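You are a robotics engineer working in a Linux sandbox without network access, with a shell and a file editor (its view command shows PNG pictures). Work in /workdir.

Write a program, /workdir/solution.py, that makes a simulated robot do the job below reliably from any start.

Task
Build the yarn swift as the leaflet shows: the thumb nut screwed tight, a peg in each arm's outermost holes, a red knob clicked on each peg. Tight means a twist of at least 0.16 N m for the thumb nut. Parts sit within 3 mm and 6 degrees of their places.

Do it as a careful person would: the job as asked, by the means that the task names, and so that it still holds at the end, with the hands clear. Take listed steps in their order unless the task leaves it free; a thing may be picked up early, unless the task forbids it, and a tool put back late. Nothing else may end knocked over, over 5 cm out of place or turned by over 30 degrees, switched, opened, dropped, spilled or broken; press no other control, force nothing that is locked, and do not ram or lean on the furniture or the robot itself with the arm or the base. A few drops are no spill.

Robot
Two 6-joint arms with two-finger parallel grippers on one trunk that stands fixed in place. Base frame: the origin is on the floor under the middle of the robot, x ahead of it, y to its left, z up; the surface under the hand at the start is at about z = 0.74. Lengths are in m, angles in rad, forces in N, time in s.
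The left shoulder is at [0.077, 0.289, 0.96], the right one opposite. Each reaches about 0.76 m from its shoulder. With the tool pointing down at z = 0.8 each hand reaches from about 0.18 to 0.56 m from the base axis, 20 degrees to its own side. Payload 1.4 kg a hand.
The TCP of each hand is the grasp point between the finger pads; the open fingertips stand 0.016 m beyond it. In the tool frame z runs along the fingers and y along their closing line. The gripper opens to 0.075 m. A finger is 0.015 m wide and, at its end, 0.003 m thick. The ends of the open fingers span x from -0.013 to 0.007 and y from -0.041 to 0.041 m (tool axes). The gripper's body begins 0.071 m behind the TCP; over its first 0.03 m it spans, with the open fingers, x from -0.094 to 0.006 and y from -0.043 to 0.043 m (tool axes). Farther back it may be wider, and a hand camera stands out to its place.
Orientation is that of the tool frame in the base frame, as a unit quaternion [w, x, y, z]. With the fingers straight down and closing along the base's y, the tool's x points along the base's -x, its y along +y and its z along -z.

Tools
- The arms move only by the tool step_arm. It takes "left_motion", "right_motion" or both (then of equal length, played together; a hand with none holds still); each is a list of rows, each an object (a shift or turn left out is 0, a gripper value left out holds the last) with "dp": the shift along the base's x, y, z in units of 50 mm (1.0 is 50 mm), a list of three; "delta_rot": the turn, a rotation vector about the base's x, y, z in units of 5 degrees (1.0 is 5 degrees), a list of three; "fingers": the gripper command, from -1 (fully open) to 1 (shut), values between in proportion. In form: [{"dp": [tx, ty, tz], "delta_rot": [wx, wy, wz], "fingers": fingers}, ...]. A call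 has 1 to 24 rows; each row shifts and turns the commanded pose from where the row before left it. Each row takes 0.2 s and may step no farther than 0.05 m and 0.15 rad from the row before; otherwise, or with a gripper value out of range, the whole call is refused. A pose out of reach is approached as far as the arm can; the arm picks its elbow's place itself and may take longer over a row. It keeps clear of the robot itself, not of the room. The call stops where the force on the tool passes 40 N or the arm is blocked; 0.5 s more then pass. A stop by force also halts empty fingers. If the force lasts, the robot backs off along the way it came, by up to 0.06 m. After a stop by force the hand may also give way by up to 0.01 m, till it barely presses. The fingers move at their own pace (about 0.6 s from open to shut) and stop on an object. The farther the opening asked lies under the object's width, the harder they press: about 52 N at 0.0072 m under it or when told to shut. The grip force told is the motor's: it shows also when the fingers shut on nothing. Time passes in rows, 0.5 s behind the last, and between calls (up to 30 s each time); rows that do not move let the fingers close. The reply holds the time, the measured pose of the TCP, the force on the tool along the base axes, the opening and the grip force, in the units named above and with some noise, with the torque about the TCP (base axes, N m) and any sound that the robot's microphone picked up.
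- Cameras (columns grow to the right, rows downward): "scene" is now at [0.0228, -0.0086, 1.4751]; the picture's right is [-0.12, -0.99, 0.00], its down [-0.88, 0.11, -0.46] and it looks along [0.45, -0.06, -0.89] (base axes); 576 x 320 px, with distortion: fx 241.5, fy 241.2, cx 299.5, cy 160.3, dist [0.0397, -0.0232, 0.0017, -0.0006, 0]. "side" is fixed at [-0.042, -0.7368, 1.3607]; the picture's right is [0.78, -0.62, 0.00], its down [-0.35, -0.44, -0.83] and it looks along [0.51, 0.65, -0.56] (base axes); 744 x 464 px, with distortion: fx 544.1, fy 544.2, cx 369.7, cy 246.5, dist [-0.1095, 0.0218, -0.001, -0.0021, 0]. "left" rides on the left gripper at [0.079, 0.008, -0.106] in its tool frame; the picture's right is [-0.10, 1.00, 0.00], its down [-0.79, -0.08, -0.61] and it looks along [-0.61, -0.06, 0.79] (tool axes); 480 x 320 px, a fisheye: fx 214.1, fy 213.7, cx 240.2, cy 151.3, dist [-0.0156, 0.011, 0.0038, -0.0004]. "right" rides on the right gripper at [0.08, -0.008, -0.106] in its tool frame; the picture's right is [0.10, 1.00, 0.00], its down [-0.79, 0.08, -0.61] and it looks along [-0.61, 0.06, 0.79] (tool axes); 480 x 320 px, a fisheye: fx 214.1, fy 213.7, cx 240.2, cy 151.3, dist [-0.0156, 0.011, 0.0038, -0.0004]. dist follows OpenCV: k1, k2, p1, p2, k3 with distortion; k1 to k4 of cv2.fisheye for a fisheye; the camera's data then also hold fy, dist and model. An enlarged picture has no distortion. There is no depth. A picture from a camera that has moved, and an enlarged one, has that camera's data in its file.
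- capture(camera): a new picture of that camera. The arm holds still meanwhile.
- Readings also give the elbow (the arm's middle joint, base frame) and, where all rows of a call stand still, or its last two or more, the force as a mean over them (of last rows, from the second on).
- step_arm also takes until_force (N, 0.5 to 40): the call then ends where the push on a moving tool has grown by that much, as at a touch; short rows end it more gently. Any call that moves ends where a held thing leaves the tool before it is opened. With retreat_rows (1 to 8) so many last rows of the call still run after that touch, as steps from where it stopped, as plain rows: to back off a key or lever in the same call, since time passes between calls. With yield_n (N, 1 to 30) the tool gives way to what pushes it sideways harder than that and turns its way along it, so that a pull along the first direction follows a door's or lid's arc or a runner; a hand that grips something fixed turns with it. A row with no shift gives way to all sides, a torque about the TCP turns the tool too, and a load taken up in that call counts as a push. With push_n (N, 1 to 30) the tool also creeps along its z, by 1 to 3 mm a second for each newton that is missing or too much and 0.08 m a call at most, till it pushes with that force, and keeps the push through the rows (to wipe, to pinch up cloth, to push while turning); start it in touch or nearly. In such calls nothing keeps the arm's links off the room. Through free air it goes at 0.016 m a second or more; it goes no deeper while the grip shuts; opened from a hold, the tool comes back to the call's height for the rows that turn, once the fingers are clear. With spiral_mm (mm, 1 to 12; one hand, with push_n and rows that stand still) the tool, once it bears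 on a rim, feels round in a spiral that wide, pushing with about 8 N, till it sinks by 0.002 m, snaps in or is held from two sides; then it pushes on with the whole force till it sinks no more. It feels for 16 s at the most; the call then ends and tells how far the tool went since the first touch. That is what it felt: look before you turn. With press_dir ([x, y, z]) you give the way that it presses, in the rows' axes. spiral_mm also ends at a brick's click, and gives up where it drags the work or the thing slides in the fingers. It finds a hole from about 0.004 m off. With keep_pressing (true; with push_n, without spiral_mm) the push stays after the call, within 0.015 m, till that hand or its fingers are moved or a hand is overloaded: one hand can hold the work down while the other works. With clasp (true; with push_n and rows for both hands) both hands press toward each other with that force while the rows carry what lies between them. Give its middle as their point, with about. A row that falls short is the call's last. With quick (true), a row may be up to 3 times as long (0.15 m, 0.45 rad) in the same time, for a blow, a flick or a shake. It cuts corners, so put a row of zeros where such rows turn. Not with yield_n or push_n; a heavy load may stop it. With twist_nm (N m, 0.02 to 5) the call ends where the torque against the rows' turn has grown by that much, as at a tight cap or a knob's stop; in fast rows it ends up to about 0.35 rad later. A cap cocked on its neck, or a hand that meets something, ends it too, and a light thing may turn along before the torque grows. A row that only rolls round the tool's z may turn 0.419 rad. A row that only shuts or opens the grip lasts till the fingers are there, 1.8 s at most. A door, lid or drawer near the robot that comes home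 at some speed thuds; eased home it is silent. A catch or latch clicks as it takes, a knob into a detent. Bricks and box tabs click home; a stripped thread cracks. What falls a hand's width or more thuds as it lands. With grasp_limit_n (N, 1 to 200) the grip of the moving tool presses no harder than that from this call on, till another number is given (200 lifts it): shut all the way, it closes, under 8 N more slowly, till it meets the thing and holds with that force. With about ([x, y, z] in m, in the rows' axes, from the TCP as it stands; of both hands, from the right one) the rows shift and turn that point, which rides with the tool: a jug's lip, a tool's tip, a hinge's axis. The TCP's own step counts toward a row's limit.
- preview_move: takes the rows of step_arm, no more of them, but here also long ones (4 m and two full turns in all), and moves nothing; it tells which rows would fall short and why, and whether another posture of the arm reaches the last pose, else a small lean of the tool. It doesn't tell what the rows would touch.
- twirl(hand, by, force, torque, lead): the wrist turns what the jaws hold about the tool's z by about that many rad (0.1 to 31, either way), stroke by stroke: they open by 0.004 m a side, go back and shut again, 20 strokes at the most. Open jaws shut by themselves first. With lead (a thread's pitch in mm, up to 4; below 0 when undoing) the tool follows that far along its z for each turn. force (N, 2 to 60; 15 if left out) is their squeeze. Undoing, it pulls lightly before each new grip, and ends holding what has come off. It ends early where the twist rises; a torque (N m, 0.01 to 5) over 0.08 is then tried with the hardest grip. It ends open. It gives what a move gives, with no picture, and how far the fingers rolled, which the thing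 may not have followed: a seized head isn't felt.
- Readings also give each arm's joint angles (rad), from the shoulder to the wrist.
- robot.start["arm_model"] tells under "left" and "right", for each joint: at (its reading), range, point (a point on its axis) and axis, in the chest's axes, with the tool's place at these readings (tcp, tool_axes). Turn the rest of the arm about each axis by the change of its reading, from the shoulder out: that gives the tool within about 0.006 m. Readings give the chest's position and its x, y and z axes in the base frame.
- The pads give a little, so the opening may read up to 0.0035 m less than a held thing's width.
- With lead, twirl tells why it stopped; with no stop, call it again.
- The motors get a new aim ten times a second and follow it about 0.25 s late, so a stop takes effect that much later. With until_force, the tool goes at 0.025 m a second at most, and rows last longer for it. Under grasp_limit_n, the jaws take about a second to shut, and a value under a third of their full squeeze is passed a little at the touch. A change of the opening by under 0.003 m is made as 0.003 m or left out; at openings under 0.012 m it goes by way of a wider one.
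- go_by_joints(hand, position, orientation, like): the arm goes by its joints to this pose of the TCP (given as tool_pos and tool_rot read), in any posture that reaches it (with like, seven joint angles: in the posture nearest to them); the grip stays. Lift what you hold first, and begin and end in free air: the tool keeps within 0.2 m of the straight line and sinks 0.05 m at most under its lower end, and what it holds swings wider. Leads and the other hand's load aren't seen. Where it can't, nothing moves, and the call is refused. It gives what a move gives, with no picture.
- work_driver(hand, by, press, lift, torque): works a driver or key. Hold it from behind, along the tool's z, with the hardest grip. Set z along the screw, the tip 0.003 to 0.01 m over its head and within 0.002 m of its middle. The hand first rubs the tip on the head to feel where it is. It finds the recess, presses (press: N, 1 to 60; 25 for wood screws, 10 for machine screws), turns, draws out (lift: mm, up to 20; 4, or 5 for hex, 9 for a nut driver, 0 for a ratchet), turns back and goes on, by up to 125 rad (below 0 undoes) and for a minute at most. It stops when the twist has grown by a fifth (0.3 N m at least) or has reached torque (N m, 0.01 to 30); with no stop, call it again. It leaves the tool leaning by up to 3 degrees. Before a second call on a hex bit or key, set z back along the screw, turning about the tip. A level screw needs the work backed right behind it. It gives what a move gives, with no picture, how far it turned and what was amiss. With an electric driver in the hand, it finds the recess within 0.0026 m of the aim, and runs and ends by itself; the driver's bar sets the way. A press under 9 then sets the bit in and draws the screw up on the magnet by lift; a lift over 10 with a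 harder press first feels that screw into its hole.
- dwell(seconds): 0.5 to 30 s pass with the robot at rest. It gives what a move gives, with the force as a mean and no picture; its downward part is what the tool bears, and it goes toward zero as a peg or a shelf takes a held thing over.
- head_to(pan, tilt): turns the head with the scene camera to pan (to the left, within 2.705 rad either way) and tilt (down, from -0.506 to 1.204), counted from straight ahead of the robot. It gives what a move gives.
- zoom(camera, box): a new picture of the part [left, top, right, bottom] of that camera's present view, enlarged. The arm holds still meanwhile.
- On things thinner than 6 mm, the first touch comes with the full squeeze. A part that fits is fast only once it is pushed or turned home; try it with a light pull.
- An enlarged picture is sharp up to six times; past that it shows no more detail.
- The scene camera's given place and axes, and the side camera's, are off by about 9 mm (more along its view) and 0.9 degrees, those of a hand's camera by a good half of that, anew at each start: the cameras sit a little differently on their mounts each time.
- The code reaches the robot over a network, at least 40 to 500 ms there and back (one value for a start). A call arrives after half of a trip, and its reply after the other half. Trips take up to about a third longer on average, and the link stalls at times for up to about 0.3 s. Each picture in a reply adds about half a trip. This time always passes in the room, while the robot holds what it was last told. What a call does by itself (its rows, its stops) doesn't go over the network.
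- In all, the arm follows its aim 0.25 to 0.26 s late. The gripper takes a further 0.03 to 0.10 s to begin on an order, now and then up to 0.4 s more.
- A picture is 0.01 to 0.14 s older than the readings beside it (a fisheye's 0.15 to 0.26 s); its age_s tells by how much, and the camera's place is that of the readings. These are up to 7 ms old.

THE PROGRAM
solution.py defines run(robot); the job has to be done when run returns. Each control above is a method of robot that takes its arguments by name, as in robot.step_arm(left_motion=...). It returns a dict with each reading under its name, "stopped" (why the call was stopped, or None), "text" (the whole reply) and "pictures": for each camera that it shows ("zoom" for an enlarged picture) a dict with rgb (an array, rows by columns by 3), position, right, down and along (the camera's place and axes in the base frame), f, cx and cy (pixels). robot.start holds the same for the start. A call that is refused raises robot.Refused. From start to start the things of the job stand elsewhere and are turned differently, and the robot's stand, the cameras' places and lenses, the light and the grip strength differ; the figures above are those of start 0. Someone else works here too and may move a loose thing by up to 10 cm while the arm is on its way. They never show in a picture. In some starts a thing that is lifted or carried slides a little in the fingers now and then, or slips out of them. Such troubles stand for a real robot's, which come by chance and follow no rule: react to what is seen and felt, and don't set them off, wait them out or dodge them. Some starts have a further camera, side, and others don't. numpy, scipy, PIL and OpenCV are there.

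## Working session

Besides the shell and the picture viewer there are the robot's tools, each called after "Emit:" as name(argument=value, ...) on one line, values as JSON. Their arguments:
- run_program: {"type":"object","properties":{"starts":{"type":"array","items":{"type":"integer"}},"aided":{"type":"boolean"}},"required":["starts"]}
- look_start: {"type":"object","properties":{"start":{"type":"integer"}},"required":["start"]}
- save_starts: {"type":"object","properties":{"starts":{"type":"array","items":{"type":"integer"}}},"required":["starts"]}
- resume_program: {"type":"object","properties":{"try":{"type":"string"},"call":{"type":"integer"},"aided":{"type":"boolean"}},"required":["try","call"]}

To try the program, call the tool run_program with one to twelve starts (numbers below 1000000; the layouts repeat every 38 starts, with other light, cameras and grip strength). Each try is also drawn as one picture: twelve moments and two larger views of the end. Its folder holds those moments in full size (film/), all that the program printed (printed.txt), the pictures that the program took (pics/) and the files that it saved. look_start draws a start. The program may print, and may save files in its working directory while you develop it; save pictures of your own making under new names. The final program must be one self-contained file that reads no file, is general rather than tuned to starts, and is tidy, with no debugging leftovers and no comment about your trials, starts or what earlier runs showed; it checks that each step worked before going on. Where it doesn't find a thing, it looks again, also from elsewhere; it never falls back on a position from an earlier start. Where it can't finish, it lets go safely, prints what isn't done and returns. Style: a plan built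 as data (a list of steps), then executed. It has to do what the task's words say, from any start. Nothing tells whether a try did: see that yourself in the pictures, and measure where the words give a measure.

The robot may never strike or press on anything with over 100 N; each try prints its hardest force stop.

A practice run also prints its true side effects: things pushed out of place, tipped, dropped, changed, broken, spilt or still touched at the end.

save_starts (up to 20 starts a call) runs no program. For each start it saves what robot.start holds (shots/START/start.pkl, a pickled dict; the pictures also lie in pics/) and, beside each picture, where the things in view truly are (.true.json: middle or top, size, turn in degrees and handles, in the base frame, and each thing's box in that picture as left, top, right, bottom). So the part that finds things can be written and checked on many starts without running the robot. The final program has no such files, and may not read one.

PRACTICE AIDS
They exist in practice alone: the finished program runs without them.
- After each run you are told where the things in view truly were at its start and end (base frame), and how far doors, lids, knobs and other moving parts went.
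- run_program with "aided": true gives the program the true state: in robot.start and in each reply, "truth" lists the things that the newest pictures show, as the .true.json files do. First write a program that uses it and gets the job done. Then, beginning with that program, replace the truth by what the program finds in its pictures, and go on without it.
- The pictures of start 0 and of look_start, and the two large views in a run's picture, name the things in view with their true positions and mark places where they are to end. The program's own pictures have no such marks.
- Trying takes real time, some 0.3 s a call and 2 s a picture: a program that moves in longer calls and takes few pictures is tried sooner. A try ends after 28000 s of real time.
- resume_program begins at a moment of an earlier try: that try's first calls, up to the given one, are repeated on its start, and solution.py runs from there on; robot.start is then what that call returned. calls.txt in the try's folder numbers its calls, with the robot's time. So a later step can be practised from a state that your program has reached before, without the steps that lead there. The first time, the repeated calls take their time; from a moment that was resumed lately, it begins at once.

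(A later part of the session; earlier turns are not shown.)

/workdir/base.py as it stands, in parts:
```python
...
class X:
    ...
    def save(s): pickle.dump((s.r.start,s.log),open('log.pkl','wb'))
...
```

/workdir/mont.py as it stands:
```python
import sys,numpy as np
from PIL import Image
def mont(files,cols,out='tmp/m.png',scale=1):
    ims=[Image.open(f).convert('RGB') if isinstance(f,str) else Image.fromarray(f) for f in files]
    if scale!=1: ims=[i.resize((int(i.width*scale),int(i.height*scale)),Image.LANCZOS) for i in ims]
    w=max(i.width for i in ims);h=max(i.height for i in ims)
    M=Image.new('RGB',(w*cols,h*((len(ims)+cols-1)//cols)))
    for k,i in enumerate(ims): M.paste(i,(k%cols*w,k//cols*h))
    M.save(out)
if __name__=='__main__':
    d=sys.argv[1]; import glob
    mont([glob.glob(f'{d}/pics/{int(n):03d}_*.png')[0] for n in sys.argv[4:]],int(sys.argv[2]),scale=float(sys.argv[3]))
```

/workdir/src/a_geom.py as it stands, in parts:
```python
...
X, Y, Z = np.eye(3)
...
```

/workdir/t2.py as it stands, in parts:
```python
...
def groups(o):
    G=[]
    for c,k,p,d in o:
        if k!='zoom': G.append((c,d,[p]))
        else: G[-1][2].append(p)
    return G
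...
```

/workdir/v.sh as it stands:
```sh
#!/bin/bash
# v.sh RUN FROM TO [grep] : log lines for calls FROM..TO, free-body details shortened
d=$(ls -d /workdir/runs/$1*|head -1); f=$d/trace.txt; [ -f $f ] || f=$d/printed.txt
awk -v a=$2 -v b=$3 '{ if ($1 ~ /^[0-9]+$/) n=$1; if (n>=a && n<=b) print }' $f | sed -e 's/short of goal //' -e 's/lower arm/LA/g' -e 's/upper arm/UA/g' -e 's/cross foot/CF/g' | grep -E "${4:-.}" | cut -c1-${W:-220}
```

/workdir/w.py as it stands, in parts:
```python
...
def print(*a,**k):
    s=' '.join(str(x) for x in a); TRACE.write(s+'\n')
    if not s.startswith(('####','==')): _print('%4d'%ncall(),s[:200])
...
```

```bash
cd /workdir && cat src/d_arm.py && cat w.py
```

```text
# --------------------------------------------------------------------------- the arms

FRICTION = np.array([7, 26, 18, 22, 18, 18]) * 1e-3      # how far a moving joint trails its aim
LAG = np.array([-FRICTION, FRICTION])                    # the same, going either way
SCATTER = np.array([1.5, 4, 4, 3, 3, 4]) * 1e-3          # how much a joint's stop scatters
STIFFNESS = np.array([80, 80, 80, 10, 10, 10])           # N m for each rad that a joint trails
OPEN = 0.075


class Setback(Exception):
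    """A step did not go as it should."""


class Chain:
    """The six joints of one arm."""

    def __init__(self, model, chest):
        used = [k for k, (low, high) in enumerate(model["range"]) if high > low]
        self.home = np.array(model["at"])[used]
        self.low, self.high = np.array(model["range"])[used].T
        self.points = apply(chest, np.array(model["point"])[used])
        self.axes = unit(np.array(model["axis"])[used] @ chest[:3, :3].T)
        self.tool = chest @ pose(model["tcp"], squared(np.array(model["tool_axes"]).T))
        upper, fore = unit(np.diff(self.points[1:4], axis=0))
        self.low[1:3] = -0.2, self.home[2] - np.arccos(upper @ fore) + 0.1

    def links(self, q):
        """Tool poses, and each joint's axis and place, for rows of joint angles."""
        q = np.atleast_2d(q)
        T = np.tile(np.eye(4), (len(q), 1, 1))
        axes, points = np.zeros((2, len(q), 6, 3))
        for k, (axis, point) in enumerate(zip(self.axes, self.points)):
            axes[:, k], points[:, k] = T[:, :3, :3] @ axis, T[:, :3, :3] @ point + T[:, :3, 3]
            step = np.tile(np.eye(4), (len(q), 1, 1))
            step[:, :3, :3] = Rotation.from_rotvec((q[:, k:k + 1] - self.home[k]) * axis).as_matrix()
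            step[:, :3, 3] = point - step[:, :3, :3] @ point
            T = T @ step
        return T @ self.tool, axes, points

    def forward(self, q):
        """Tool poses and Jacobians for rows of joint angles."""
        T, axes, points = self.links(q)
        J = np.concatenate([np.cross(axes, T[:, None, :3, 3] - points), axes], 2)
        return T, J.transpose(0, 2, 1)

    def solve(self, goals, seed=None, offset=0.0):
        """Readings for tool poses, and how far each stays from its limits (-1: no reach)."""
        goals = np.reshape(goals, (-1, 4, 4))
        q = np.tile(self.home if seed is None else seed, (len(goals), 1))
        if seed is None:
            q[:, 0] += (self.bearing(goals[:, :3, 3]) - self.bearing(self.points[3])) * self.axes[0, 2]
            q[:, 5] = 0
        for _ in range(25):
            T, J = self.forward(q + offset)
            error = pose_errors(goals, T)
            if np.abs(error).max() < 2e-5:
                break
            Jt = J.transpose(0, 2, 1)
            step = (Jt @ np.linalg.solve(J @ Jt + 2e-5 * np.eye(6), error[..., None]))[..., 0]
            q = np.clip(q + step / np.maximum(1, np.abs(step).max(1, keepdims=True) / 0.5),
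                        self.low, self.high)
        margin = np.minimum(q - self.low, self.high - q).min(1)
        return q, np.where(np.abs(error).max(1) < 1e-3, margin, -1.0)

    def bearing(self, points):
        away = np.asarray(points)[..., :2] - self.points[0, :2]
        return np.arctan2(away[..., 1], away[..., 0])

    def distance(self, point):
        return np.linalg.norm((point - self.points[0])[..., :2], axis=-1)


class Arm:
    """One arm: its readings, what they are off by, and moves that allow for friction.

    Joint angles are always those that are read; poses are always true ones.
    """

    def __init__(self, robot, hand):
        start = robot.start
        chest = pose(start["chest position"], squared(np.array(start["chest axes"]).T))
        self.robot, self.hand, self.chain = robot, hand, Chain(start["arm_model"][hand], chest)
        self.q, self.load, self.lag = self.chain.home, None, LAG
        self.side, self.error, self.heard, self.shut = np.sign(self.chain.points[0, 1]), np.zeros(12), "", False
        self.goal, self.shunned = None, []                # where it went last, and where things went wrong
        self.doubt = np.diag(np.r_[0.02, 0.02, 0.03, [0.05] * 3, 0.012, 0.012, 0.004, [0.01] * 3] ** 2)
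        self.note(start)
        self.aim, self.adrift, self.looked, self.calibrated = self.q.copy(), False, None, False
        self.lens = View(start["pictures"][hand])
        self.mount = inv(self.reading) @ self.lens.T

    def note(self, reply):
        w, *xyz = reply[self.hand + "_tool_rot"]
        self.reading = pose(reply[self.hand + "_tool_pos"], Rotation.from_quat([*xyz, w]).as_matrix())
        self.q = self.chain.solve(self.reading, self.q)[0][0]
        self.opening, self.twist = reply[self.hand + "_opening"], reply[self.hand + "_torque"][2]
        self.heard += str(reply.get("heard") or "")
        return reply

    def forward(self, q):
        T, J = self.chain.forward(q + self.error[:6])
        return nudged(T, self.error[6:]), J

    def solve(self, goals, seed=None):
        return self.chain.solve(nudged(np.reshape(goals, (-1, 4, 4)), -self.error[6:]), seed,
                                self.error[:6])

    @property
    def T(self):
        return self.forward(self.q)[0][0]

    def since_look(self):
        """How far the joints have gone since the hand was last seen, at most 1; 4 before that."""
        return 4.0 if self.looked is None else min(1.0, np.abs(self.q - self.looked).max())

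    def correct(self, T):
        """Shares what the tool is seen to be off by between the joints and a local remainder."""
        moved = min(1.0, self.since_look())
        self.doubt[6:, 6:] += spread(0.5 + 2 * moved, 0.1 + 0.4 * moved)
        poses, J = self.forward(self.q)
        H = np.c_[J[0], np.eye(6)]
        gain = self.doubt @ H.T @ np.linalg.inv(H @ self.doubt @ H.T)
        self.doubt -= gain @ H @ self.doubt
        for _ in range(2):
            self.error += gain @ pose_errors(T[None], self.T[None])[0]
        self.looked = self.q.copy()

    def rows(self, aims, grip=None):
        """Rows that take the commanded pose through these joint angles."""
        poses = self.chain.forward(np.vstack([self.aim, aims]))[0]
        rows = []
        for step in pose_errors(poses[1:], poses[:-1]):
            count = int(max(np.linalg.norm(step[:3]) / 0.049, np.linalg.norm(step[3:]) / 0.148)) + 1
            row = {"dp": (step[:3] / count / 0.05).tolist(),
                   "delta_rot": (step[3:] / count / (5 * DEG)).tolist()}
            if grip is not None:
                row["fingers"] = float(np.clip(1 - 2 * grip / OPEN, -1, 1))
            rows += [row] * count
        return rows

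    def send(self, aims, grip=None, **options):
        aims = np.clip(aims, self.chain.low - 0.02, self.chain.high - 0.004)
        rows = self.rows(aims, grip)
        self.aim, self.shut = aims[-1].copy(), self.shut if grip is None else grip == 0
        for first in range(0, len(rows), 24):
            reply = self.note(self.robot.step_arm(
                **{self.hand + "_motion": rows[first:first + 24]}, **options))
            if reply["stopped"] or any(key.startswith(self.hand + " hand out") for key in reply):
                self.aim, self.adrift = self.q.copy(), True
                break
        if self.load is not None and self.opening < 0.006:
            kind, self.load = self.load.kind, None
            raise Setback(f"the {kind} has left the fingers")
        return reply

    def allowance(self, way):
        """How far ahead to aim joints that go down (-1), stand (0) or go up (1)."""
        return np.choose(way + 1, [self.lag[0], self.lag.mean(0), self.lag[1]])

    def follow(self, path, grip=None, free=True, push=0.0, **options):
        """Goes through joint angles, each joint aimed ahead by what its friction takes,
        and by what makes the tool press down with the force push.

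        After a move in free air, what is left over goes into the next moves' allowance.
        """
        first, last, way, aims = self.q, self.q.copy(), np.zeros(6, int), []
        for q in path:
            moves = np.abs(q - last) > 1e-3
            way[moves], last[moves] = np.sign(q - last)[moves], q[moves]
            aims.append(last + self.allowance(way))
        aims = list(aims - np.reshape(push, (-1, 1)) * self.forward(np.array(path))[1][:, 2] / STIFFNESS)
        adrift, self.adrift = self.adrift, False
        reply = self.send(aims + aims[-1:] * 2, grip, **options)
        if free and not self.adrift:
            if adrift:
                self.aim += self.q - last
            else:
                stuck = np.abs(self.q - first) < 0.3 * np.abs(last - first)
                left = np.clip(last - self.q, -0.03, 0.03) + stuck * way * SCATTER
                share = 0.5 * np.abs(way) + 0.2 * np.array([-way, way])
                self.lag = np.clip(self.lag + share * left, LAG - 0.06, LAG + 0.06)
        self.adrift |= adrift and not free
        return reply

    def press(self, force):
        """Pushes from where the tool stands; what gives way takes about 1 N a mm off the force."""
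        give = force @ self.forward(self.q)[1][0][:3] / STIFFNESS
        aim = self.q + give + self.allowance((np.sign(give) * (np.abs(give) > 0.004)).astype(int))
        return self.send([self.aim + (aim - self.aim) * t for t in (1 / 3, 2 / 3, 1, 1)])

    def relax(self):
        return self.follow([self.q], free=False)

    def rungs(self, q, count):
        """Joint angles that lift the tool from q in steps of 2 cm; it leans where a joint ends."""
        found, weights = [q], np.array([1, 1, 1, 0.15, 0.15, 0.15])[:, None]
        for _ in range(count):
            A = np.vstack([weights * self.forward(q)[1][0], 0.01 * np.eye(6)])
            room = np.minimum(self.chain.low + 0.07 - q, -1e-6), np.maximum(self.chain.high - 0.07 - q, 1e-6)
            q = q + lsq_linear(A, np.r_[0.02 * Z, np.zeros(9)], room).x
            found.append(q)
        return found

    def line(self, *goals, pace=0.03):
        """Joint angles along straight lines through tool poses."""
        poses = [self.T]
        for goal in goals:
            T, error = poses[-1], pose_errors(goal[None], poses[-1][None])[0]
            count = int(max(np.linalg.norm(error[:3]), 0.3 * np.linalg.norm(error[3:])) / pace) + 1
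            poses += [nudged(T, error * t / count) for t in range(1, count + 1)]
        q, margin = self.solve(poses[1:], self.q)
        if margin.min() < 0:
            raise Setback(f"the {self.hand} hand does not reach that far")
        return q

    def sweep(self, *corners, pace=0.04):
        """Joint angles, a row's length apart, along straight lines through the corners."""
        path = [self.q]
        for corner in corners:
            q = path[-1]
            poses = self.chain.forward(q + np.linspace(0, 1, 9)[:, None] * (corner - q))[0]
            steps = pose_errors(poses[1:], poses[:-1])
            count = int(8 * max(np.linalg.norm(steps[:, :3], axis=1).max(),
                                0.29 * np.linalg.norm(steps[:, 3:], axis=1).max()) / pace) + 1
            path += [q + (corner - q) * t / count for t in range(1, count + 1)]
        return np.array(path[1:])

    def move(self, *goals, pace=0.03, **options):
        return self.follow(self.line(*goals, pace=pace), **options)

    def grip(self, opening, **options):
        return self.send([self.aim], opening, **options)

    def trim(self, goal, point, slack, rounds=6):
        """Nudges those joints that best bring a point of the tool to its place at the goal.

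        slack holds, as rows, shifts and turns of about the size that may be left over.
        Gives what is left over in those units.
        """
        weight, at, lag = np.linalg.inv(slack).T, pose(point), self.lag
        for attempt in range(rounds + 1):
            T, J = (a[0] for a in self.forward(self.q))
            J[:3] += np.cross(J[3:].T, T[:3, :3] @ point).T
            A, error = weight @ J, weight @ pose_errors((goal @ at)[None], (T @ at)[None])[0]
            if np.abs(error).max() < 1 or attempt == rounds:
                break
            choices = []
            for chosen in map(np.array, itertools.product((False, True), repeat=6)):
                if chosen.any():
                    step = np.zeros(6)
                    step[chosen] = np.linalg.lstsq(A[:, chosen], error, rcond=None)[0]
                    scatter = ((A * SCATTER)[:, chosen] ** 2).sum() * (0.3 if attempt < rounds - 3 else 1)
                    choices.append((((error - A @ step) ** 2).sum() + 0.3 * np.abs(step / 0.05).sum()
                                    + scatter, step))
            cost, step = min(choices, key=lambda choice: choice[0])
            if cost > error @ error:
                break
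            self.follow([self.q + step])
        if np.abs(error).max() > 2:                       # held up by something else than friction
            self.lag = lag
        return np.abs(error).max()
import traceback,os
NAMES={'foot':'swift foot','cross foot':'cross foot','spacer':'swift spacer','washer':'thrust washer','nut':'thumb nut','peg':'swift peg','knob':'peg knob','lower arm':'swift arm','upper arm':'swift arm'}
DEPTH=[0]; REC=[None]; T00=time.time()
def ncall(): return BASE[0]+len(REC[0].log)
TRACE=open('trace.txt','w',buffering=1); _print=print
def say(*a): TRACE.write('%4d '%ncall()+' '*DEPTH[0]+' '.join(str(x) for x in a)+'\n')
def print(*a,**k):
    s=' '.join(str(x) for x in a); TRACE.write(s+'\n')
    if not s.startswith(('####','==')): _print('%4d'%ncall(),s[:200])
def brief(x):
    if isinstance(x,Arm): return x.hand
    if isinstance(x,Body): return '%s@%s'%(x.kind,np.round(x.p*1000).astype(int).tolist())
    if isinstance(x,Plan):
        if x.cost==np.inf: return 'NOPLAN'
        if x.stance is None: return 'put c%.1f'%x.cost
        G=inv(x.stance)@x.at; z=G[:3,2]
        return '<c%.1f %s %s pitch %d along %d roll %d tilt %d>'%(x.cost,x.arm.hand,brief(x.part),round(np.degrees(np.arctan2(z[0],-z[2]))),apply(G,PADS)[0]*1000,np.degrees(np.arcsin(G[2,1])),tilt_of(x.part.T)/DEG)
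    if isinstance(x,(float,np.floating)): return '%.3f'%x
    if isinstance(x,(bool,int,str,np.bool_)): return str(x)
    return ''
def traced(cls,name,result=False):
    f=getattr(cls,name)
    def g(s,*a,**k):
        say(name,*[brief(x) for x in a]); DEPTH[0]+=1
        try: out=f(s,*a,**k)
        finally: DEPTH[0]-=1
        if result: say(' ->',name,brief(out))
        return out
    setattr(cls,name,g)
for n in 'take push_arms slide_down press_peg press_knob'.split(): traced(Fitter,n,True)
for n in 'let_go set_down put_aside relocate turn_arms line_up insert screw'.split(): traced(Fitter,n)
for n in 'survey view_from watcher'.split(): traced(Hands,n)
for n in 'inspect forget'.split(): traced(Bench,n)
for n in 'recover give_up'.split(): traced(Builder,n)
def terr(body,arm):
    tru=[r.get('truth') for n,k,r in REC[0].log[-2:] if r.get('truth')]
    T=arm.T@body.T if body.carried else body.T
    h=0.09 if body.kind=='foot' else extent(body.kind)[1]
    c=apply(T,Z*h/2); ts=[t for x in tru for t in x if t['name']==NAMES.get(body.kind) and 'centre' in t]
    if not ts: return ''
    t=min(ts,key=lambda t:np.linalg.norm(t['centre']-c)); s='E%s'%np.round((c-t['centre'])*1000).astype(int).tolist()
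    if body.kind in BARS and 'yaw' in t: s+='y%.0f'%(wrap(yaw_of(T)-t['yaw']*DEG,np.pi)/DEG)
    if 'tilt' in t: s+='t%.0f/%.0f'%(tilt_of(T)/DEG,min(t['tilt'],180-t['tilt']))
    return s.replace(' ','')
def short(v): return '['+' '.join('%.1f'%x for x in v).replace('-0.0','0').replace('0.0','0')+']' if np.abs(v).max()<9.95 else '['+' '.join('%.0f'%x for x in v)+']'
def shown(sight,bodies):
    if not OVERLAYS: return
    ims=[overlay(sight,bodies,k,1,step=4) for k in range(len(sight.views))]
    H=max(i.shape[0] for i in ims); im=np.hstack([np.pad(i,((0,H-i.shape[0]),(0,0),(0,0))) for i in ims])
    Image.fromarray(im).save('o%04d.jpg'%ncall(),quality=90)
_look=Bench.look
def _look2(b,arm,close=None,free=(),wide=False):
    old=[x.T.copy() for x in free]; T0=arm.T; keep=[]; sh=b.shoot
    if STATES: pre=io.BytesIO(); _P(pre).dump((b,(arm,close,list(free),wide)))
    b.shoot=lambda *a,**k:(keep.append(sh(*a,**k)),keep[-1])[1]
    try: return _look(b,arm,close,free,wide)
    finally:
        del b.shoot
        if STATES: open('look%04d.pkl'%ncall(),'wb').write(pre.getvalue())
        if keep:
            shown(keep[0],b.around(arm))
            say('look',short(err(arm.T,T0)),'board %.2f'%b.bodies[0].support,*['| %s %s %.2f/%d %s'%(x.kind,short(untwist(inv(o)@x.T)*np.r_[[1000]*3,[57.3]*3]),x.support,x.seen,terr(x,arm)) for x,o in zip(free,old)])
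Bench.look=_look2
_cross=Bench.cross_look
def _cross2(b,arm,other,base):
    old=arm.load.T.copy(); keep=[]; fit=Sight.fit
    if STATES: pre=io.BytesIO(); _P(pre).dump((b,(arm,other,base)))
    Sight.fit=lambda s,bodies,*a,**k:(keep.append((s,bodies)),fit(s,bodies,*a,**k))[1]
    try: _cross(b,arm,other,base)
    finally: Sight.fit=fit
    if STATES: open('cross%04d.pkl'%ncall(),'wb').write(pre.getvalue())
    s,bodies=keep[-1]; t=bodies[-1]; shown(s,bodies)
    say('cross',short(untwist(inv(old)@inv(arm.T)@t.T)*np.r_[[1000]*3,[57.3]*3]),'%.2f/%d'%(t.support,t.seen),terr(t,arm),'base %.2f/%d'%(base.support,base.seen),terr(base,arm),'' if not np.allclose(old,arm.load.T) else 'IGNORED')
Bench.cross_look=_cross2
_press=Arm.press
def _press2(a,f):
    T=a.T; r=_press(a,f); say('press',short(f),'went',short(err(a.T,T)),'F',short(np.array(r[a.hand+'_force']))); return r
Arm.press=_press2
_cal=Bench.calibrate
def _cal2(b,arm):
    m=arm.mount; s=_cal(b,arm); shown(s,b.around(arm)); say('calibrate',arm.hand,fmt(inv(m)@arm.mount),'off',short(err(arm.T,arm.reading))); return s
Bench.calibrate=_cal2
_ov=Bench.overview
def _ov2(b):
    s=_ov(b); shown(s,b.around()); return s
Bench.overview=_ov2
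_find=Search.find
def _find2(s,kinds,sure=0.55):
    out=_find(s,kinds,sure)
    if kinds: say('find',sure,*['| %s t%d %.2f %s'%(brief(x),tilt_of(x.T)/DEG,x.support,terr(x,None)) for x in out],'MISSING' if len(out)<len(kinds) else '')
    return out
Search.find=_find2
_send=Arm.send
def _send2(a,aims,grip=None,**k):
    n=len(REC[0].log)
    try: return _send(a,aims,grip,**k)
    finally:
        for _,kk,r in REC[0].log[n:]:
            odd={x:r[x] for x in r if x=='heard' or (x=='stopped' and r[x]) or 'hand out' in x or 'leant' in x or 'touch' in x}
            odd.update({l:'' for l in r.get('text','').split('\n') if ': ' not in l and l.strip() and not l.startswith('Pic')})
            if odd: say('!!',a.hand,str(odd)[:200])
        if grip is not None and len(aims)==1: say('grip',brief(float(grip)),'->%.4f'%a.opening)
Arm.send=_send2
_follow=Arm.follow
def _follow2(a,path,grip=None,free=True,push=0.0,**k):
    r=_follow(a,path,grip,free,push,**k)
    if not free: say('push' if push else 'soft',push or '','short of goal',short(err(a.forward(path[-1])[0][0],a.T)),'F',short(np.array(r[a.hand+'_force'])),'tz %.2f'%a.twist,'open %.4f'%a.opening)
    return r
Arm.follow=_follow2
_trim=Arm.trim
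def _trim2(a,goal,point,slack,rounds=6):
    n=ncall(); e0=err(goal@pose(point),a.T@pose(point)); out=_trim(a,goal,point,slack,rounds)
    say('trim',ncall()-n,'x',short(e0),'->',short(err(goal@pose(point),a.T@pose(point))),'left %.1f'%out); return out
Arm.trim=_trim2
_travel=Hands.travel
def _travel2(b,arm,goal,grip=None):
    pre=io.BytesIO(); _P(pre).dump((b,(arm,goal,grip)))
    try: _travel(b,arm,goal,grip)
    except Setback: open('travel%04d.pkl'%ncall(),'wb').write(pre.getvalue()); raise
    say('travel',arm.hand,np.round(goal[:3,3]*1000).astype(int).tolist(),'off',short(err(goal,arm.T)))
Hands.travel=_travel2
class Stop(BaseException): pass
_run=run
def run(robot):
    global Builder
    r=REC[0]=Rec(robot); made=Builder
    if RESUME:
        b,_=restore(r,*RESUME); factory=lambda r:b
        class Old: start=pickle.load(open('/workdir/shots/0/start.pkl','rb'))
        fresh=made(Old)
        for x,y in [(b,fresh)]+list(zip(b.arms,fresh.arms))+[(x,Body(x.kind,pose())) for x in b.bodies+[a.load for a in b.arms if a.load]]:
            for k,v in vars(y).items(): vars(x).setdefault(k,v)
    else: factory=made
    done=[0]
    for k,(name,action,*a) in enumerate(PLAN):
        def step(b,*a,action=action,name=name,k=k):
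            globals()['Builder']=made
            if ncall()>done[0]:
                done[0]=ncall(); checkpoint(b,'real %.0fs'%(time.time()-T00))
            if k>=UNTIL or ncall()>MAXCALLS: raise Stop()
            n=ncall(); action(b,*a)
            if ncall()>n: print('#### done:',name,ncall()-n,'calls')
        PLAN[k]=(name,step,*a)
    done[0]=BASE[0]; Builder=factory
    global TRIES; TRIES=min(TRIES,MAXTRIES)
    try: _run(r)
    except Stop: print('stopped')
    except Exception: traceback.print_exc(file=sys.stdout)
    finally:
        for i,(n,k,x) in enumerate(r.log):
            for c,p in x.get('pictures',{}).items():
                f='p%04d_%s.png'%(BASE[0]+i+1,c)
                if SAVEPICS: cv2.imwrite(f,np.asarray(p['rgb']))
                p['rgb']=f
        r.save(); print('total calls',ncall(),'real %.0fs'%(time.time()-T00),'cpu %.0f'%time.process_time(),{k:round(v) for k,v in SPENT.items()})
import sys
```

```bash
cd /workdir && W=170 ./v.sh 044_start10 30 110 | sed -E 's/\| (UA|foot|LA) [^|]*//g' | head -90
```

```text
  30   look [0.5 -0.6 0.2 0.2 0 0.2] board 0.86 
#### done: set the foot within reach 17 calls
== checkpoint real 95s call 30
  30 take <c5.0 left CF@[543, 239, 749] pitch -8 along 27 roll 0 tilt 0>
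  31  travel left [542, 274, 818] off [0.4 -6.8 1.3 -0.3 -0.2 -0.5]
  31  inspect left CF@[543, 239, 749]
  33   look [-1.0 -2.9 5.7 -0.5 -0.8 0] board 0.99 | CF [0.2 0.2 0 0 0 0.1] 0.93/364 
  35  trim 1 x [0 0.2 -7.9 0 0.6 0] -> [-0.5 0.4 -1.1 0 0.6 0] left 0.7
  36  grip 0.000 ->0.0294
  36  forget CF@[543, 239, 749]
  37  -> take True
  37 insert left foot@[434, -36, 749] 
  38  travel left [441, -9, 871] off [1.9 5.3 4.7 -0.7 0 0.5]
  38  watcher left 
  39   travel right [430, -390, 1010] off [1.1 6.2 3.2 0.6 -0.4 0.2]
  40   look [1.1 -1.3 1.3 0 0.5 0.4] board 0.90
  40  line_up left foot@[434, -36, 749]  0.081 right 0
  42   look [0.8 -0.9 -2.8 -0.1 0.2 0.1] board 1.00 | CF [-1.3 0 0 0 0.7 -0.3] 0.91/255  
  44   cross [-4.9 0.7 0.9 -0.2 -1.1 0.2] 0.96/117  base 0.95/250  
  50   trim 6 x [5 11 -7 -1 -1 1] -> [-0.4 -1.2 1.4 -1.8 -1.3 0.2] left 1.6
  52   look [-0.2 -0.2 -0.3 0 0 0] board 1.00 | CF [0 -0.6 1.0 -0.1 0.2 0.1] 0.84/264  
  54   cross [-1.0 0.3 -0.7 -0.1 -0.3 -0.1] 0.96/127  base 0.95/272  
  58   trim 4 x [0.2 0.5 1.5 -1.9 -1.2 0.2] -> [-0.5 -0.3 -0.9 -0.8 -1.6 0.4] left 1.2
  60   look [-0.1 0.1 -0.1 0 0 0] board 1.00 | CF [0.1 -0.3 0.7 0 0.1 0.1] 0.82/267  
  62   cross [-2.0 0.6 0.1 -0.1 0 -0.1] 0.99/137  base 0.95/291  
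  68   trim 6 x [-0.2 1.2 -1.6 -0.7 -1.5 0.5] -> [-0.7 -0.5 -1.5 -1.1 -1.7 -0.2] left 1.2
  69  soft  [-1.4 1.1 -8.9 0.7 0.8 0] F [-4.2 2.0 2.1] tz 0.02 open 0.0294
  70  push 4 [-1.3 0 -7.8 0.4 0.9 -0.1] F [-7.2 2.7 4.8] tz -0.02 open 0.0294
  70  slide_down left  
  70   -> slide_down False
the CF did not go in; once more
  71  soft  [1.3 -1.1 -4.3 0.5 -0.1 -0.1] F [0.1 0.1 -3.1] tz 0.04 open 0.0294
  71  line_up left foot@[434, -37, 749]  0.081 right -0.002
  73   look [-0.2 0 -0.7 0 -0.1 0.2] board 0.99 | CF [0.8 -0.6 1.1 0 0.3 0] 0.84/275  
  75   cross [-0.9 0.4 -1.0 0.1 -0.1 -0.1] 0.89/145  base 0.94/302  
  79   trim 4 x [2 -2 -11 0 -1 -0] -> [-0.4 -0.4 0.2 0.7 -0.7 -0.6] left 0.8
  81   look [0 0.7 0.6 0 -0.2 0] board 1.00 | CF [0.1 -0.4 0.8 0 0 0.2] 0.80/269  
  83   cross [0.8 0.1 -1.1 0 0.1 -0.2] 0.97/133  base 0.95/304  
  85   trim 2 x [-1.0 -2.0 -0.1 0.7 -0.6 -0.5] -> [0 -0.6 -0.1 0.7 -0.6 -0.5] left 1.0
  86  soft  [-1.4 2.0 -8.4 0.7 0.7 0] F [-1.1 2.0 2.4] tz -0.04 open 0.0294
  87  push 4 [-1.3 1.8 -6.9 0.8 0.6 0] F [-1.2 1.0 7.4] tz -0.02 open 0.0294
  87  slide_down left  
  87   -> slide_down False
the CF did not go in; once more
  88  soft  [3.7 4.5 0.5 -0.2 -0.4 0.5] F [0.2 -0.7 -3.4] tz 0.02 open 0.0294
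  88  line_up left foot@[433, -37, 749]  0.081 right 0.002
  90   look [0.3 0.7 -1.1 -0.1 0 0.2] board 1.00 | CF [1.0 -0.1 0.7 0.1 0.1 0.2] 0.84/262  
  92   cross [-0.6 0.3 -0.1 0 -0.1 -0.2] 0.93/118  base 0.95/264  
  97   trim 5 x [4.7 3.1 -5.3 -0.5 -1.0 0.3] -> [0.3 -0.5 1.3 -0.9 -0.7 0] left 0.6
  99   look [-0.1 -0.7 1.1 -0.1 0 -0.2] board 1.00 | CF [0 -0.3 0.5 0 0.2 0.2] 0.84/267  
 101   cross [-0.9 0.4 -0.5 0 -0.3 -0.2] 0.96/128  base 0.94/279  
 102   trim 1 x [1.4 1.0 0.1 -0.9 -0.7 0.2] -> [0.7 -0.3 0.3 -0.9 -1.0 -0.5] left 1.0
 103  soft  [-0.5 5.4 -8.5 1.8 0.1 0.3] F [-7.0 4.3 3.4] tz 0.00 open 0.0294
 104  push 4 [-0.2 6.7 -5.1 2.3 0.1 0] F [3.6 -0.6 8.2] tz -0.10 open 0.0294
 104  slide_down left  
 104   -> slide_down False
the CF did not go in; once more
 105  soft  [0.1 0.3 0.4 -0.1 -0.3 0.2] F [0 -0.5 -3.3] tz 0.06 open 0.0294
 105  line_up left foot@[434, -37, 749]  0.081 right -0.004
 107   look [-0.8 -1.0 -0.6 -0.1 0.3 -0.1] board 1.00 | CF [-0.1 -0.4 2.2 0 2.5 0.3] 0.81/273  
 109   cross [-0.6 0.3 -0.7 -0.2 -0.1 -0.2] 0.96/142  base 0.96/316  
```

```bash
cd /workdir && cat mo.py; python3 mo.py 044_start10 1 42 62 83; python3 -c "
from PIL import Image; print(Image.open('tmp/m.png').size)"
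```

```text
import sys,glob
from mont import mont
d=sorted(glob.glob('runs/%s*'%sys.argv[1]))[0]
mont([f'{d}/o{int(n):04d}.jpg' for n in sys.argv[3:]],int(sys.argv[2]))
(960, 1440)
```

View /workdir/tmp/m.png

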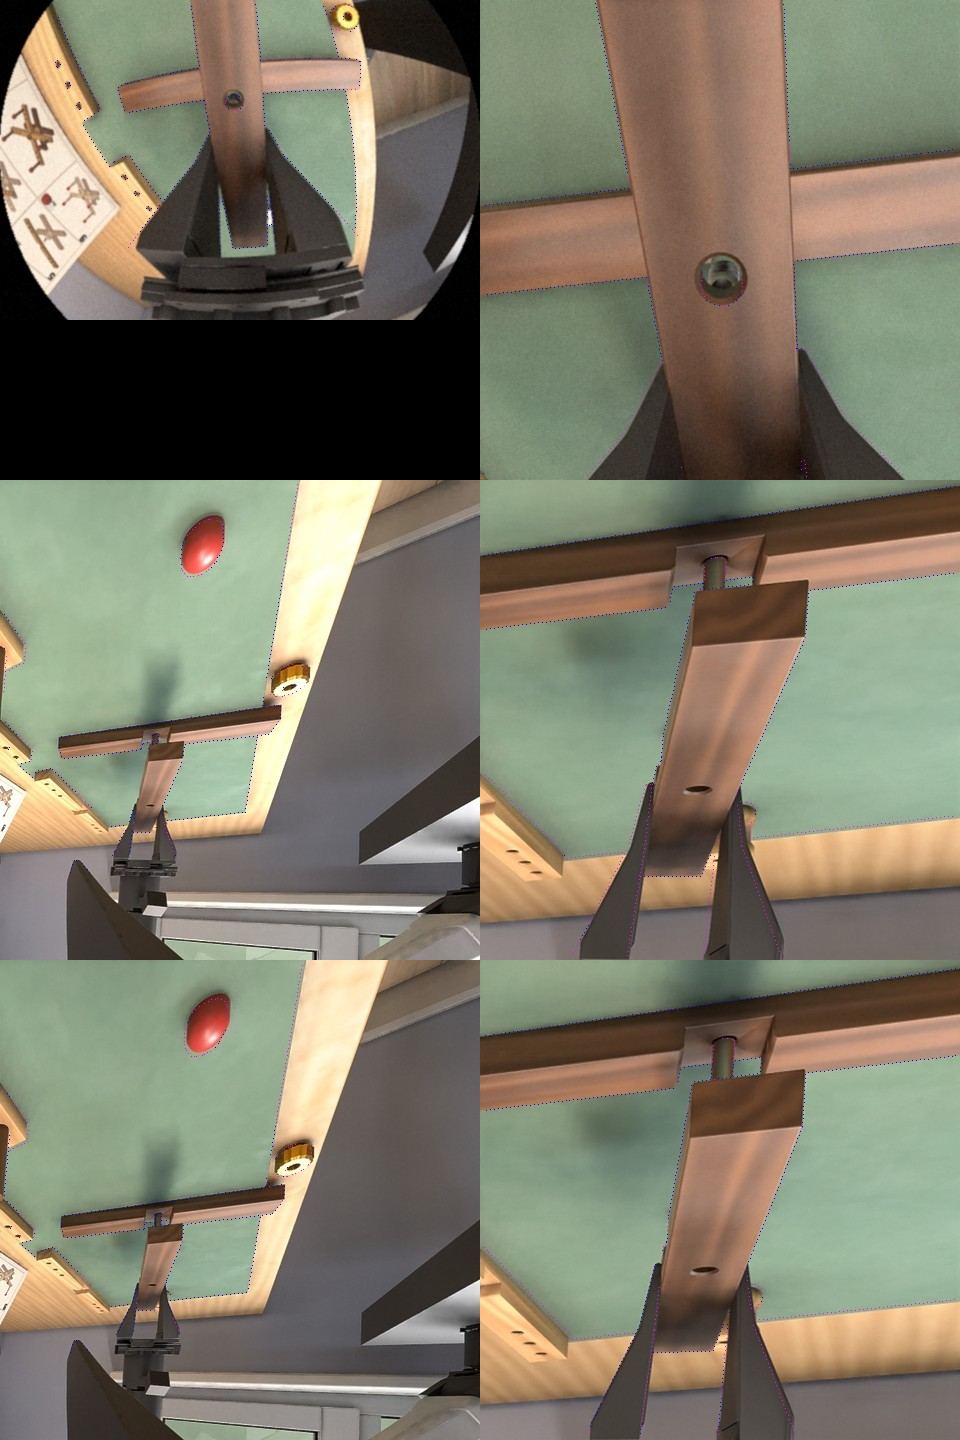

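```bash
cd /workdir && python3 -c "
from PIL import Image
ims=[Image.open('runs/044_start10/o%04d.jpg'%n).crop((620,200,820,360)).resize((400,320),Image.LANCZOS) for n in (42,52,60,81,99,107)]
M=Image.new('RGB',(1200,640))
for k,i in enumerate(ims): M.paste(i,(400*(k%3),320*(k//3)))
M.save('tmp/m.png')"; cat src/c_vision.py | sed -n 95,270p
```

```text
            placed, unit(np.vstack([P + k * aside for k in (-2.0, -0.6, 0.6, 3.0)]))))
        contrast = PALETTE[:, seen[2]] - PALETTE[:, seen[1]]
        keep = ((seen[0] == stuff) & (seen[1] == stuff) & (whose[1] == owner)
                & (np.abs(depth[1] - far) < 0.008) & (depth[2] > far - 0.003)
                & (seen[2] == seen[3]) & (seen[2] != STUFF.index("unknown"))
                & (seen[2] != STUFF.index("finger"))
                & (np.linalg.norm(contrast[0], axis=1) > 0.12))
        self.P, self.out, self.owner = P[keep], out[keep], owner[keep]
        self.contrast = contrast[:, keep] / np.maximum((contrast[:, keep] ** 2).sum(2, keepdims=True), 0.03)
        self.uv = view.project(self.P)
        along = view.project(self.P + 1e-5 * np.cross(self.out, unit(self.P))) - self.uv
        normal = unit(along[:, ::-1] * [1, -1])
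        across = ((view.project(self.P + 1e-5 * self.out) - self.uv) * normal).sum(1) / 1e-5
        self.normal, self.scale = normal * np.sign(across)[:, None], np.abs(across)

    @staticmethod
    def _contour(view, solid, M, index, step):
        origin = inv(M)[:3, 3]
        a, b, n, m = solid.pieces.transpose(1, 0, 2)
        rim = (((a - origin) * n).sum(1) > 0) != (((a - origin) * m).sum(1) > 0)
        if solid.stuff == STUFF.index("hole"):
            rim = (np.abs(n[:, 2] - m[:, 2]) > 0.5) & (np.abs(a[:, 2] - origin[2])
                                                       < np.abs(solid.centre[2] - origin[2]))
        a, b, outward = apply(M, a[rim]), apply(M, b[rim]), (n + m)[rim]
        ua, ub = view.project(a), view.project(b)
        length = np.linalg.norm(ub - ua, axis=1) * (view.shows(ua, -20) | view.shows(ub, -20))
        length = np.cumsum(np.minimum(length, 100) * (a[:, 2] > 0.01))
        if not len(length) or length[-1] < step:
            return np.zeros((0, 8))
        marks = np.arange(step / 2, length[-1], step)
        k = np.searchsorted(length, marks)
        t = (length[k] - marks) / np.diff(np.r_[0, length])[k]
        P = b[k] + t[:, None] * (a - b)[k]
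        out = unit(np.cross((b - a)[k], P))
        if solid.stuff == STUFF.index("hole"):
            outward = outward * [1, 1, 0]
        out *= np.sign((out * (outward[k] @ M[:3, :3].T)).sum(1))[:, None]
        rows = np.c_[P, out, np.full(len(P), index), np.full(len(P), solid.stuff)]
        return rows[view.shows(view.project(P))]

    def likeness(self, change):
        """How well changes of colour, one row for each point, agree with the expected ones."""
        wanted = self.contrast[:, :, None]
        share = (change * wanted).sum(-1)
        amiss = np.sqrt(np.maximum((change ** 2).sum(-1) * (wanted ** 2).sum(-1) - share ** 2, 0))
        return (share - 0.5 * amiss).max(0)

    def measure(self, view, reach):
        """How many pixels outward each edge truly lies, and whether it was found."""
        s = np.arange(-reach - 3, reach + 4)
        profile = read(view.features, self.uv[:, None] + s[:, None] * self.normal[:, None])
        like = self.likeness(profile[:, 4:] - profile[:, :-4])
        peak = (like[:, 1:-1] >= like[:, :-2]) & (like[:, 1:-1] >= like[:, 2:])
        like, s = like[:, 1:-1] * peak, s[3:-3]
        best = (np.minimum(like, 0.8) * np.exp(-0.6 * (s / reach) ** 2)).argmax(1)
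        offset, found = s[best].astype(float), like[np.arange(len(best)), best] > 0.25
        fine = np.arange(-2.5, 2.6, 0.5)
        for _ in range(2):
            colour = read(view.smooth, self.uv[:, None]
                          + (offset[:, None] + fine)[..., None] * self.normal[:, None])
            inner, outer = colour[:, :2].mean(1, keepdims=True), colour[:, -2:].mean(1, keepdims=True)
            share = ((colour - inner) * (outer - inner)).sum(-1) / (((outer - inner) ** 2).sum(-1) + 1)
            offset += np.clip(5.5 * (0.5 - np.clip(share, 0, 1).mean(1)), -1, 1)
        return offset, found

    def scan(self, view, motions, width):
        """Mean likeness of the outline after each of many motions in the camera's axes."""
        if not len(self.P):
            return np.zeros(len(motions))
        uv = view.project(np.einsum("mij,nj->nmi", motions[:, :3, :3], self.P) + motions[:, :3, 3])
        blurred = cv2.GaussianBlur(view.features, (0, 0), 0.5 * width)
        aside = width * self.normal[:, None]
        like = self.likeness(read(blurred, uv + aside) - read(blurred, uv - aside))
        return (np.clip(like, 0, 0.8) * view.shows(uv)).mean(0)


class Sight:
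    """Pictures from one standing camera, whose pose C in the room is known to within cov.

    mount is the camera's pose in the tool's frame, where carried bodies are given.
    """

    def __init__(self, views, C, cov, mount=None):
        self.views, self.C, self.cov, self.mount = list(views), C, cov, mount

    def frame(self, body):
        return inv(self.mount if body.carried else self.C)

    def place(self, bodies):
        return [(body, self.frame(body) @ body.T) for body in bodies]

    def aim(self, bodies, span, marks):
        """Turns the camera to where the edges of the marks agree best with the first view."""
        view = self.views[0]
        for span, count in ((span, 15), (span / 5, 7)):
            outline = Outline(view, self.place(bodies), marks, 9)
            grid = np.linspace(-span, span, count)
            turns = list(itertools.product(grid, grid, np.linspace(-span, span, 5) * 0.7))
            motions = np.array([pose(R=turn(w)) for w in turns])
            score = outline.scan(view, motions, max(2.0, view.f[0] * (grid[1] - grid[0]) * 0.7))
            self.C = self.C @ inv(motions[score.argmax()])

    def seek(self, body, bodies, axis, about, turns, span, pace=0.002):
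        """Moves a body to where it best agrees with the first view: turned about an axis by
        any of these angles, and shifted across that axis by up to span."""
        view, frame, start, best = self.views[0], self.frame(body), body.T, (-np.inf,)
        steps = np.arange(-span, span + 1e-9, pace)
        shifts = np.array(list(itertools.product(steps, steps))) @ np.eye(3)[axis == 0]
        width = max(2.0, view.f[0] * pace / np.linalg.norm(apply(frame, about)))
        for group in np.array_split(turns, int(np.ptp(turns) / 0.28) + 1):
            body.place(turned(start, axis * group.mean(), about))
            poses = np.repeat([turned(start, axis * angle, about) for angle in group], len(shifts), 0)
            poses[:, :3, 3] += np.tile(shifts, (len(group), 1))
            outline = Outline(view, self.place(bodies), body.family, 6)
            score = outline.scan(view, frame @ poses @ inv(frame @ body.T), width)
            score -= 0.03 * np.add.outer(np.abs(group), np.linalg.norm(shifts, axis=1) / (span + pace)).ravel()
            best = max(best, (score.max(), poses[score.argmax()]), key=lambda b: b[0])
        body.place(best[1])

    def fit(self, bodies, free=(), reaches=(10, 6, 4, 3, 3), camera=True, only=None, start=None):
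        """Adjusts the camera and the free bodies, each held to its prior, to the edges seen."""
        movers = list(free)
        priors = [self.C if start is None else start] + [b.expected for b in movers]
        weights = [np.linalg.inv(c) for c in [self.cov if camera else np.eye(6) * 1e-14]
                   + [b.cov for b in movers]]
        for reach in reaches:
            placed = self.place(bodies)
            rows, offsets, owners, shown = [np.zeros((0, 6 + 7 * len(movers)))], [[]], [[]], [[]]
            for view in self.views:
                outline = Outline(view, placed, only, 3.0 if view.fisheye else 5.0)
                if len(outline.P):
                    closer = 1.0 if view is self.views[0] or reach < 4 else 1.5
                    offset, found = outline.measure(view, int(reach * closer))
                    rows.append(self._slopes(outline, placed, movers)[found])
                    offsets.append(offset[found])
                    owners.append(outline.owner[found])
                    shown.append(outline.owner)
            J, r = np.vstack(rows), np.concatenate(offsets)
            drift = np.concatenate([untwist(inv(T0) @ T) for T0, T in
                                    zip(priors, [self.C] + [b.seat for b in movers])]
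                                   + [np.zeros(len(movers))])
            prior = np.eye(len(drift)) / SWELL ** 2
            for k, w in enumerate(weights):
                prior[6 * k:6 * k + 6, 6 * k:6 * k + 6] = w
            d = np.zeros(len(drift))
            for width in np.array([1.0, 0.7, 0.5, 0.4, 0.3, 0.25]) * reach:
                w = 0.5 / (1 + ((r - J @ d) / width) ** 2) ** 2
                H = J.T @ (J * w[:, None]) + prior
                d = np.linalg.solve(H, J.T @ (w * r) - prior @ drift)
            self.C = self.C @ twist(d[:6])
            for k, body in enumerate(movers, 1):
                body.place(body.T @ twist(d[6 * k:6 * k + 6]))
        agree = np.concatenate(owners)[np.abs(r - J @ d) < 1.3]
        shown = np.concatenate(shown)
        for index, body in enumerate(bodies):
            if only is None or body in only:
                body.seen = int((shown == index).sum())
                body.support = (agree == index).sum() / max(body.seen, 1)
        return len(agree) / max(len(shown), 1)

    @staticmethod
    def _slopes(outline, placed, movers):
        """Pixels that each edge point moves outward for each motion of camera and bodies,
        and for each body's swelling."""
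        g = outline.out * outline.scale[:, None]
        J = np.zeros((len(g), 6 + 7 * len(movers)))
        bodies, frames = zip(*placed)
        in_room = np.array([not body.carried for body in bodies])[outline.owner]
        J[in_room, :6] = -np.c_[g, np.cross(outline.P, g)][in_room]
        for k, body in enumerate(movers):
            M = frames[bodies.index(body)]
            mine = np.array([other in body.family for other in bodies])[outline.owner]
            J[mine, 6 * k + 6:6 * k + 12] = np.c_[g @ M[:3, :3],
                                                  np.cross(outline.P - M[:3, 3], g) @ M[:3, :3]][mine]
            J[:, k - len(movers)] = outline.scale * (outline.owner == bodies.index(body))
        return J
```

View /workdir/tmp/m.png

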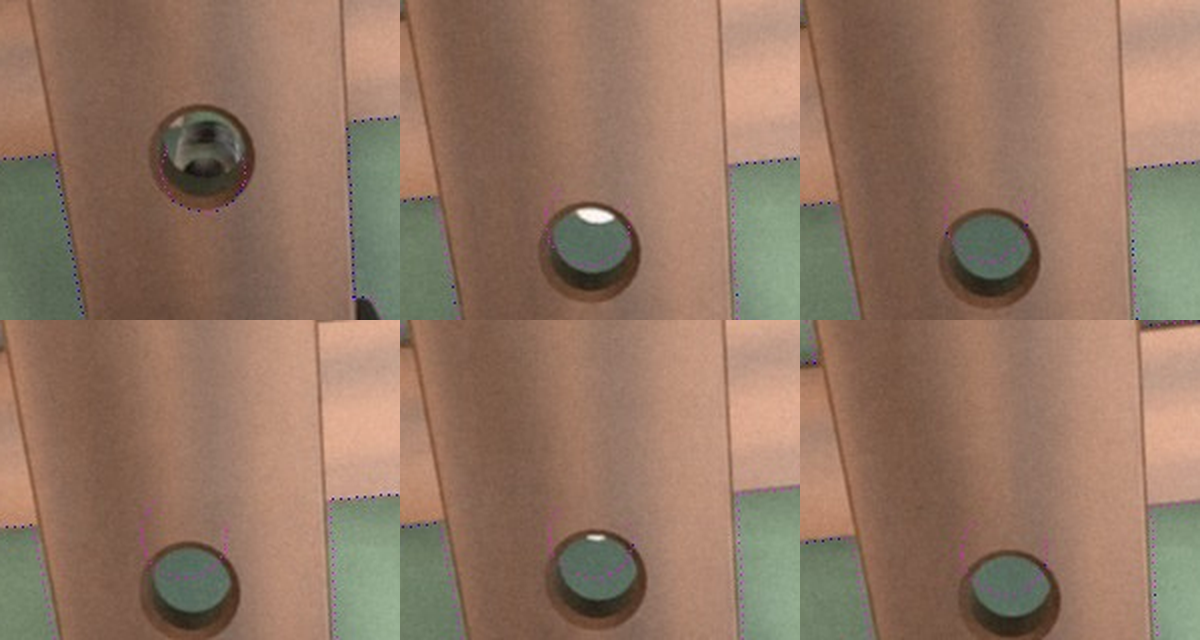

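```bash
cd /workdir && for r in 044_start19 044_start16 044_start14 044_start10; do echo == $r; W=150 ./v.sh $r 0 230 'insert|cross \[|slide_down (T|F)|\| (CF|LA|UA) \[' | python3 -c "
import sys,re
on=False
for l in sys.stdin:
    if 'insert' in l: on=None; continue
    m=re.search(r'look .*? \| (CF|LA|UA) (\[[^]]*\]) (\S+)',l)
    if on is None and m: on=m.group(1); print(); print(l.split()[0],on,end=' ')
    if on and m and m.group(1)==on: print('own',m.group(3).split('/')[0],end=' ')
    m=re.search(r'cross \[(\S+) (\S+) (\S+)',l)
    if on and m: print('X(%s %s %s)'%m.groups(),'IGN'*('IGN' in l),end=' ')
    if on and 'slide_down' in l: print(l.split()[-1],end=' '); on=on if 'False' in l else False
" | cut -c1-260; echo; done
```

```text
== 044_start19

84 CF own 0.97 X(1.6 -0.6 0.6)  own 0.95 X(-1.3 0 2.5)  own 0.94 True 
179 LA own 1.00 
189 LA own 0.90 X(0.5 0.1 0.2)  own 0.89 X(-0.1 0 0.4)  own 0.88 X(0.3 0.1 0.4)  True 

== 044_start16

44 CF own 0.96 X(-0.2 -0.2 -0.9)  own 0.98 X(-0.1 0 -0.3)  own 0.88 True 
136 LA own 1.00 
154 LA own 0.93 X(1.8 0 -0.6)  own 0.90 X(-0.5 0.1 0.1)  True 
186 UA own 0.94 X(-0.8 0 -0.5)  own 0.92 X(0.1 0 0)  own 0.90 True 

== 044_start14

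43 CF own 0.87 X(-0.2 0.1 1.8)  own 0.84 X(0.1 0.1 0.9)  own 0.89 True 
157 LA own 0.96 
165 LA own 0.82 own 0.88 True 
194 UA own 0.95 X(0 0 0.6)  own 0.94 X(0 0 0.4)  own 0.87 True 

== 044_start10

42 CF own 0.91 X(-4.9 0.7 0.9)  own 0.84 X(-1.0 0.3 -0.7)  own 0.82 X(-2.0 0.6 0.1)  False own 0.84 X(-0.9 0.4 -1.0)  own 0.80 X(0.8 0.1 -1.1)  False own 0.84 X(-0.6 0.3 -0.1)  own 0.84 X(-0.9 0.4 -0.5)  False own 0.81 X(-0.6 0.3 -0.7)  own 0.81 X(1.6 -0.1 -1.
141 CF own 0.85 X(-0.3 -0.1 -1.2)  own 0.86 X(-1.7 0.3 0.1)  own 0.87 X(-0.8 0.2 -0.5)  False own 0.85 X(-0.3 0 -1.2)  own 0.86 X(-0.5 0.1 -0.4)  own 0.87 X(-0.7 0.2 -0.1)  own 0.84 X(-0.4 0.2 -0.5)  False own 0.85 X(5.2 -0.7 1.4)  own 0.80 X(-2.4 0.2 -0.9)  o
```

```bash
cd /workdir && cat rp.py && cat ed.py && cat dev.py | head -60
```

```text
exec(open('dev.py').read())
import sys
@functools.lru_cache(1)
def logof(d): return pickle.load(open(d+'/log.pkl','rb'))
class Replay(Rec):
    def __init__(s,d,n):
        s.start,log=logof(d); s.log=[]; s.d=d
        base=0
        import re
        m=re.findall(r"RESUME=\('[^']*', ?(\d+)\)",open(d+'/solution.py').read()); s.base=int(m[-1]) if m else 0
        k=n-s.base; s.q=[]
        while k>0 and log[k-1][0] in('capture','zoom'):
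            s.q.insert(0,log[k-1]); k-=1
        s.truth=[t for _,_,r in s.q for t in r.get('truth',[])]
    def __getattr__(s,n):
        if n not in('capture','zoom'): raise AttributeError(n)
        def f(**k):
            r=copy.deepcopy([x for x in s.q if x[0]==n and x[1]['camera']==k['camera']][-1][2]) if k['camera']!='scene' else None
            if r and n=='zoom':
                z=[x for x in s.q if x[0]==n and x[1]['camera']==k['camera']]; r=copy.deepcopy(min(z,key=lambda x:np.abs(np.subtract(x[1]['box'],k['box'])).sum())[2])
            if r is None:
                while s.q[0][0]!=n or s.q[0][1]['camera']!='scene': s.q.pop(0)
                r=copy.deepcopy(s.q.pop(0)[2])
            for p in r['pictures'].values():
                p['rgb']=cv2.imread(s.d+'/'+p['rgb'])
            return r
        return f
def state(run,n,name='look%04d.pkl'):
    d=sorted(glob.glob('/workdir/runs/%s*'%run))[0]; r=Replay(d,n)
    class U(pickle.Unpickler):
        def persistent_load(s,i): return r if i=='ROBOT' else globals()[i]
    return U(open(d+'/'+name%n,'rb')).load()
def sv(sight,bodies,scale=1):
    ims=[overlay(sight,bodies,k,scale,step=4) for k in range(len(sight.views))]
    H=max(i.shape[0] for i in ims); Image.fromarray(np.hstack([np.pad(i,((0,H-i.shape[0]),(0,0),(0,0))) for i in ims])).save('tmp/m.png')
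def sub(p,a,b):
    import glob
    p=glob.glob('/workdir/src/%s_*.py'%p)[0] if len(p)==1 else p
    s=open(p).read(); assert s.count(a)==1,(p,a,s.count(a)); open(p,'w').write(s.replace(a,b))
import glob,pickle,time,json
for _f in sorted(glob.glob('/workdir/src/[a-z]_*.py')): exec(compile(open(_f).read(),_f,'exec'))
from mont import mont
from ld import load
np.set_printoptions(precision=2, suppress=True, linewidth=200)
def q2T(d,h):
    q=d[h+'_tool_rot']; return pose(d[h+'_tool_pos'],Rotation.from_quat([*q[1:],q[0]]).as_matrix())
exec(open('/workdir/kit.py').read())
def all_truth(s):
    th={}
    for f in glob.glob(f'shots/{s}/pics/*.true.json'):
        for t in json.load(open(f))['things']:
            if 'centre' in t: th[(t['name'],tuple(t['centre']))]=t
    return list(th.values())
```

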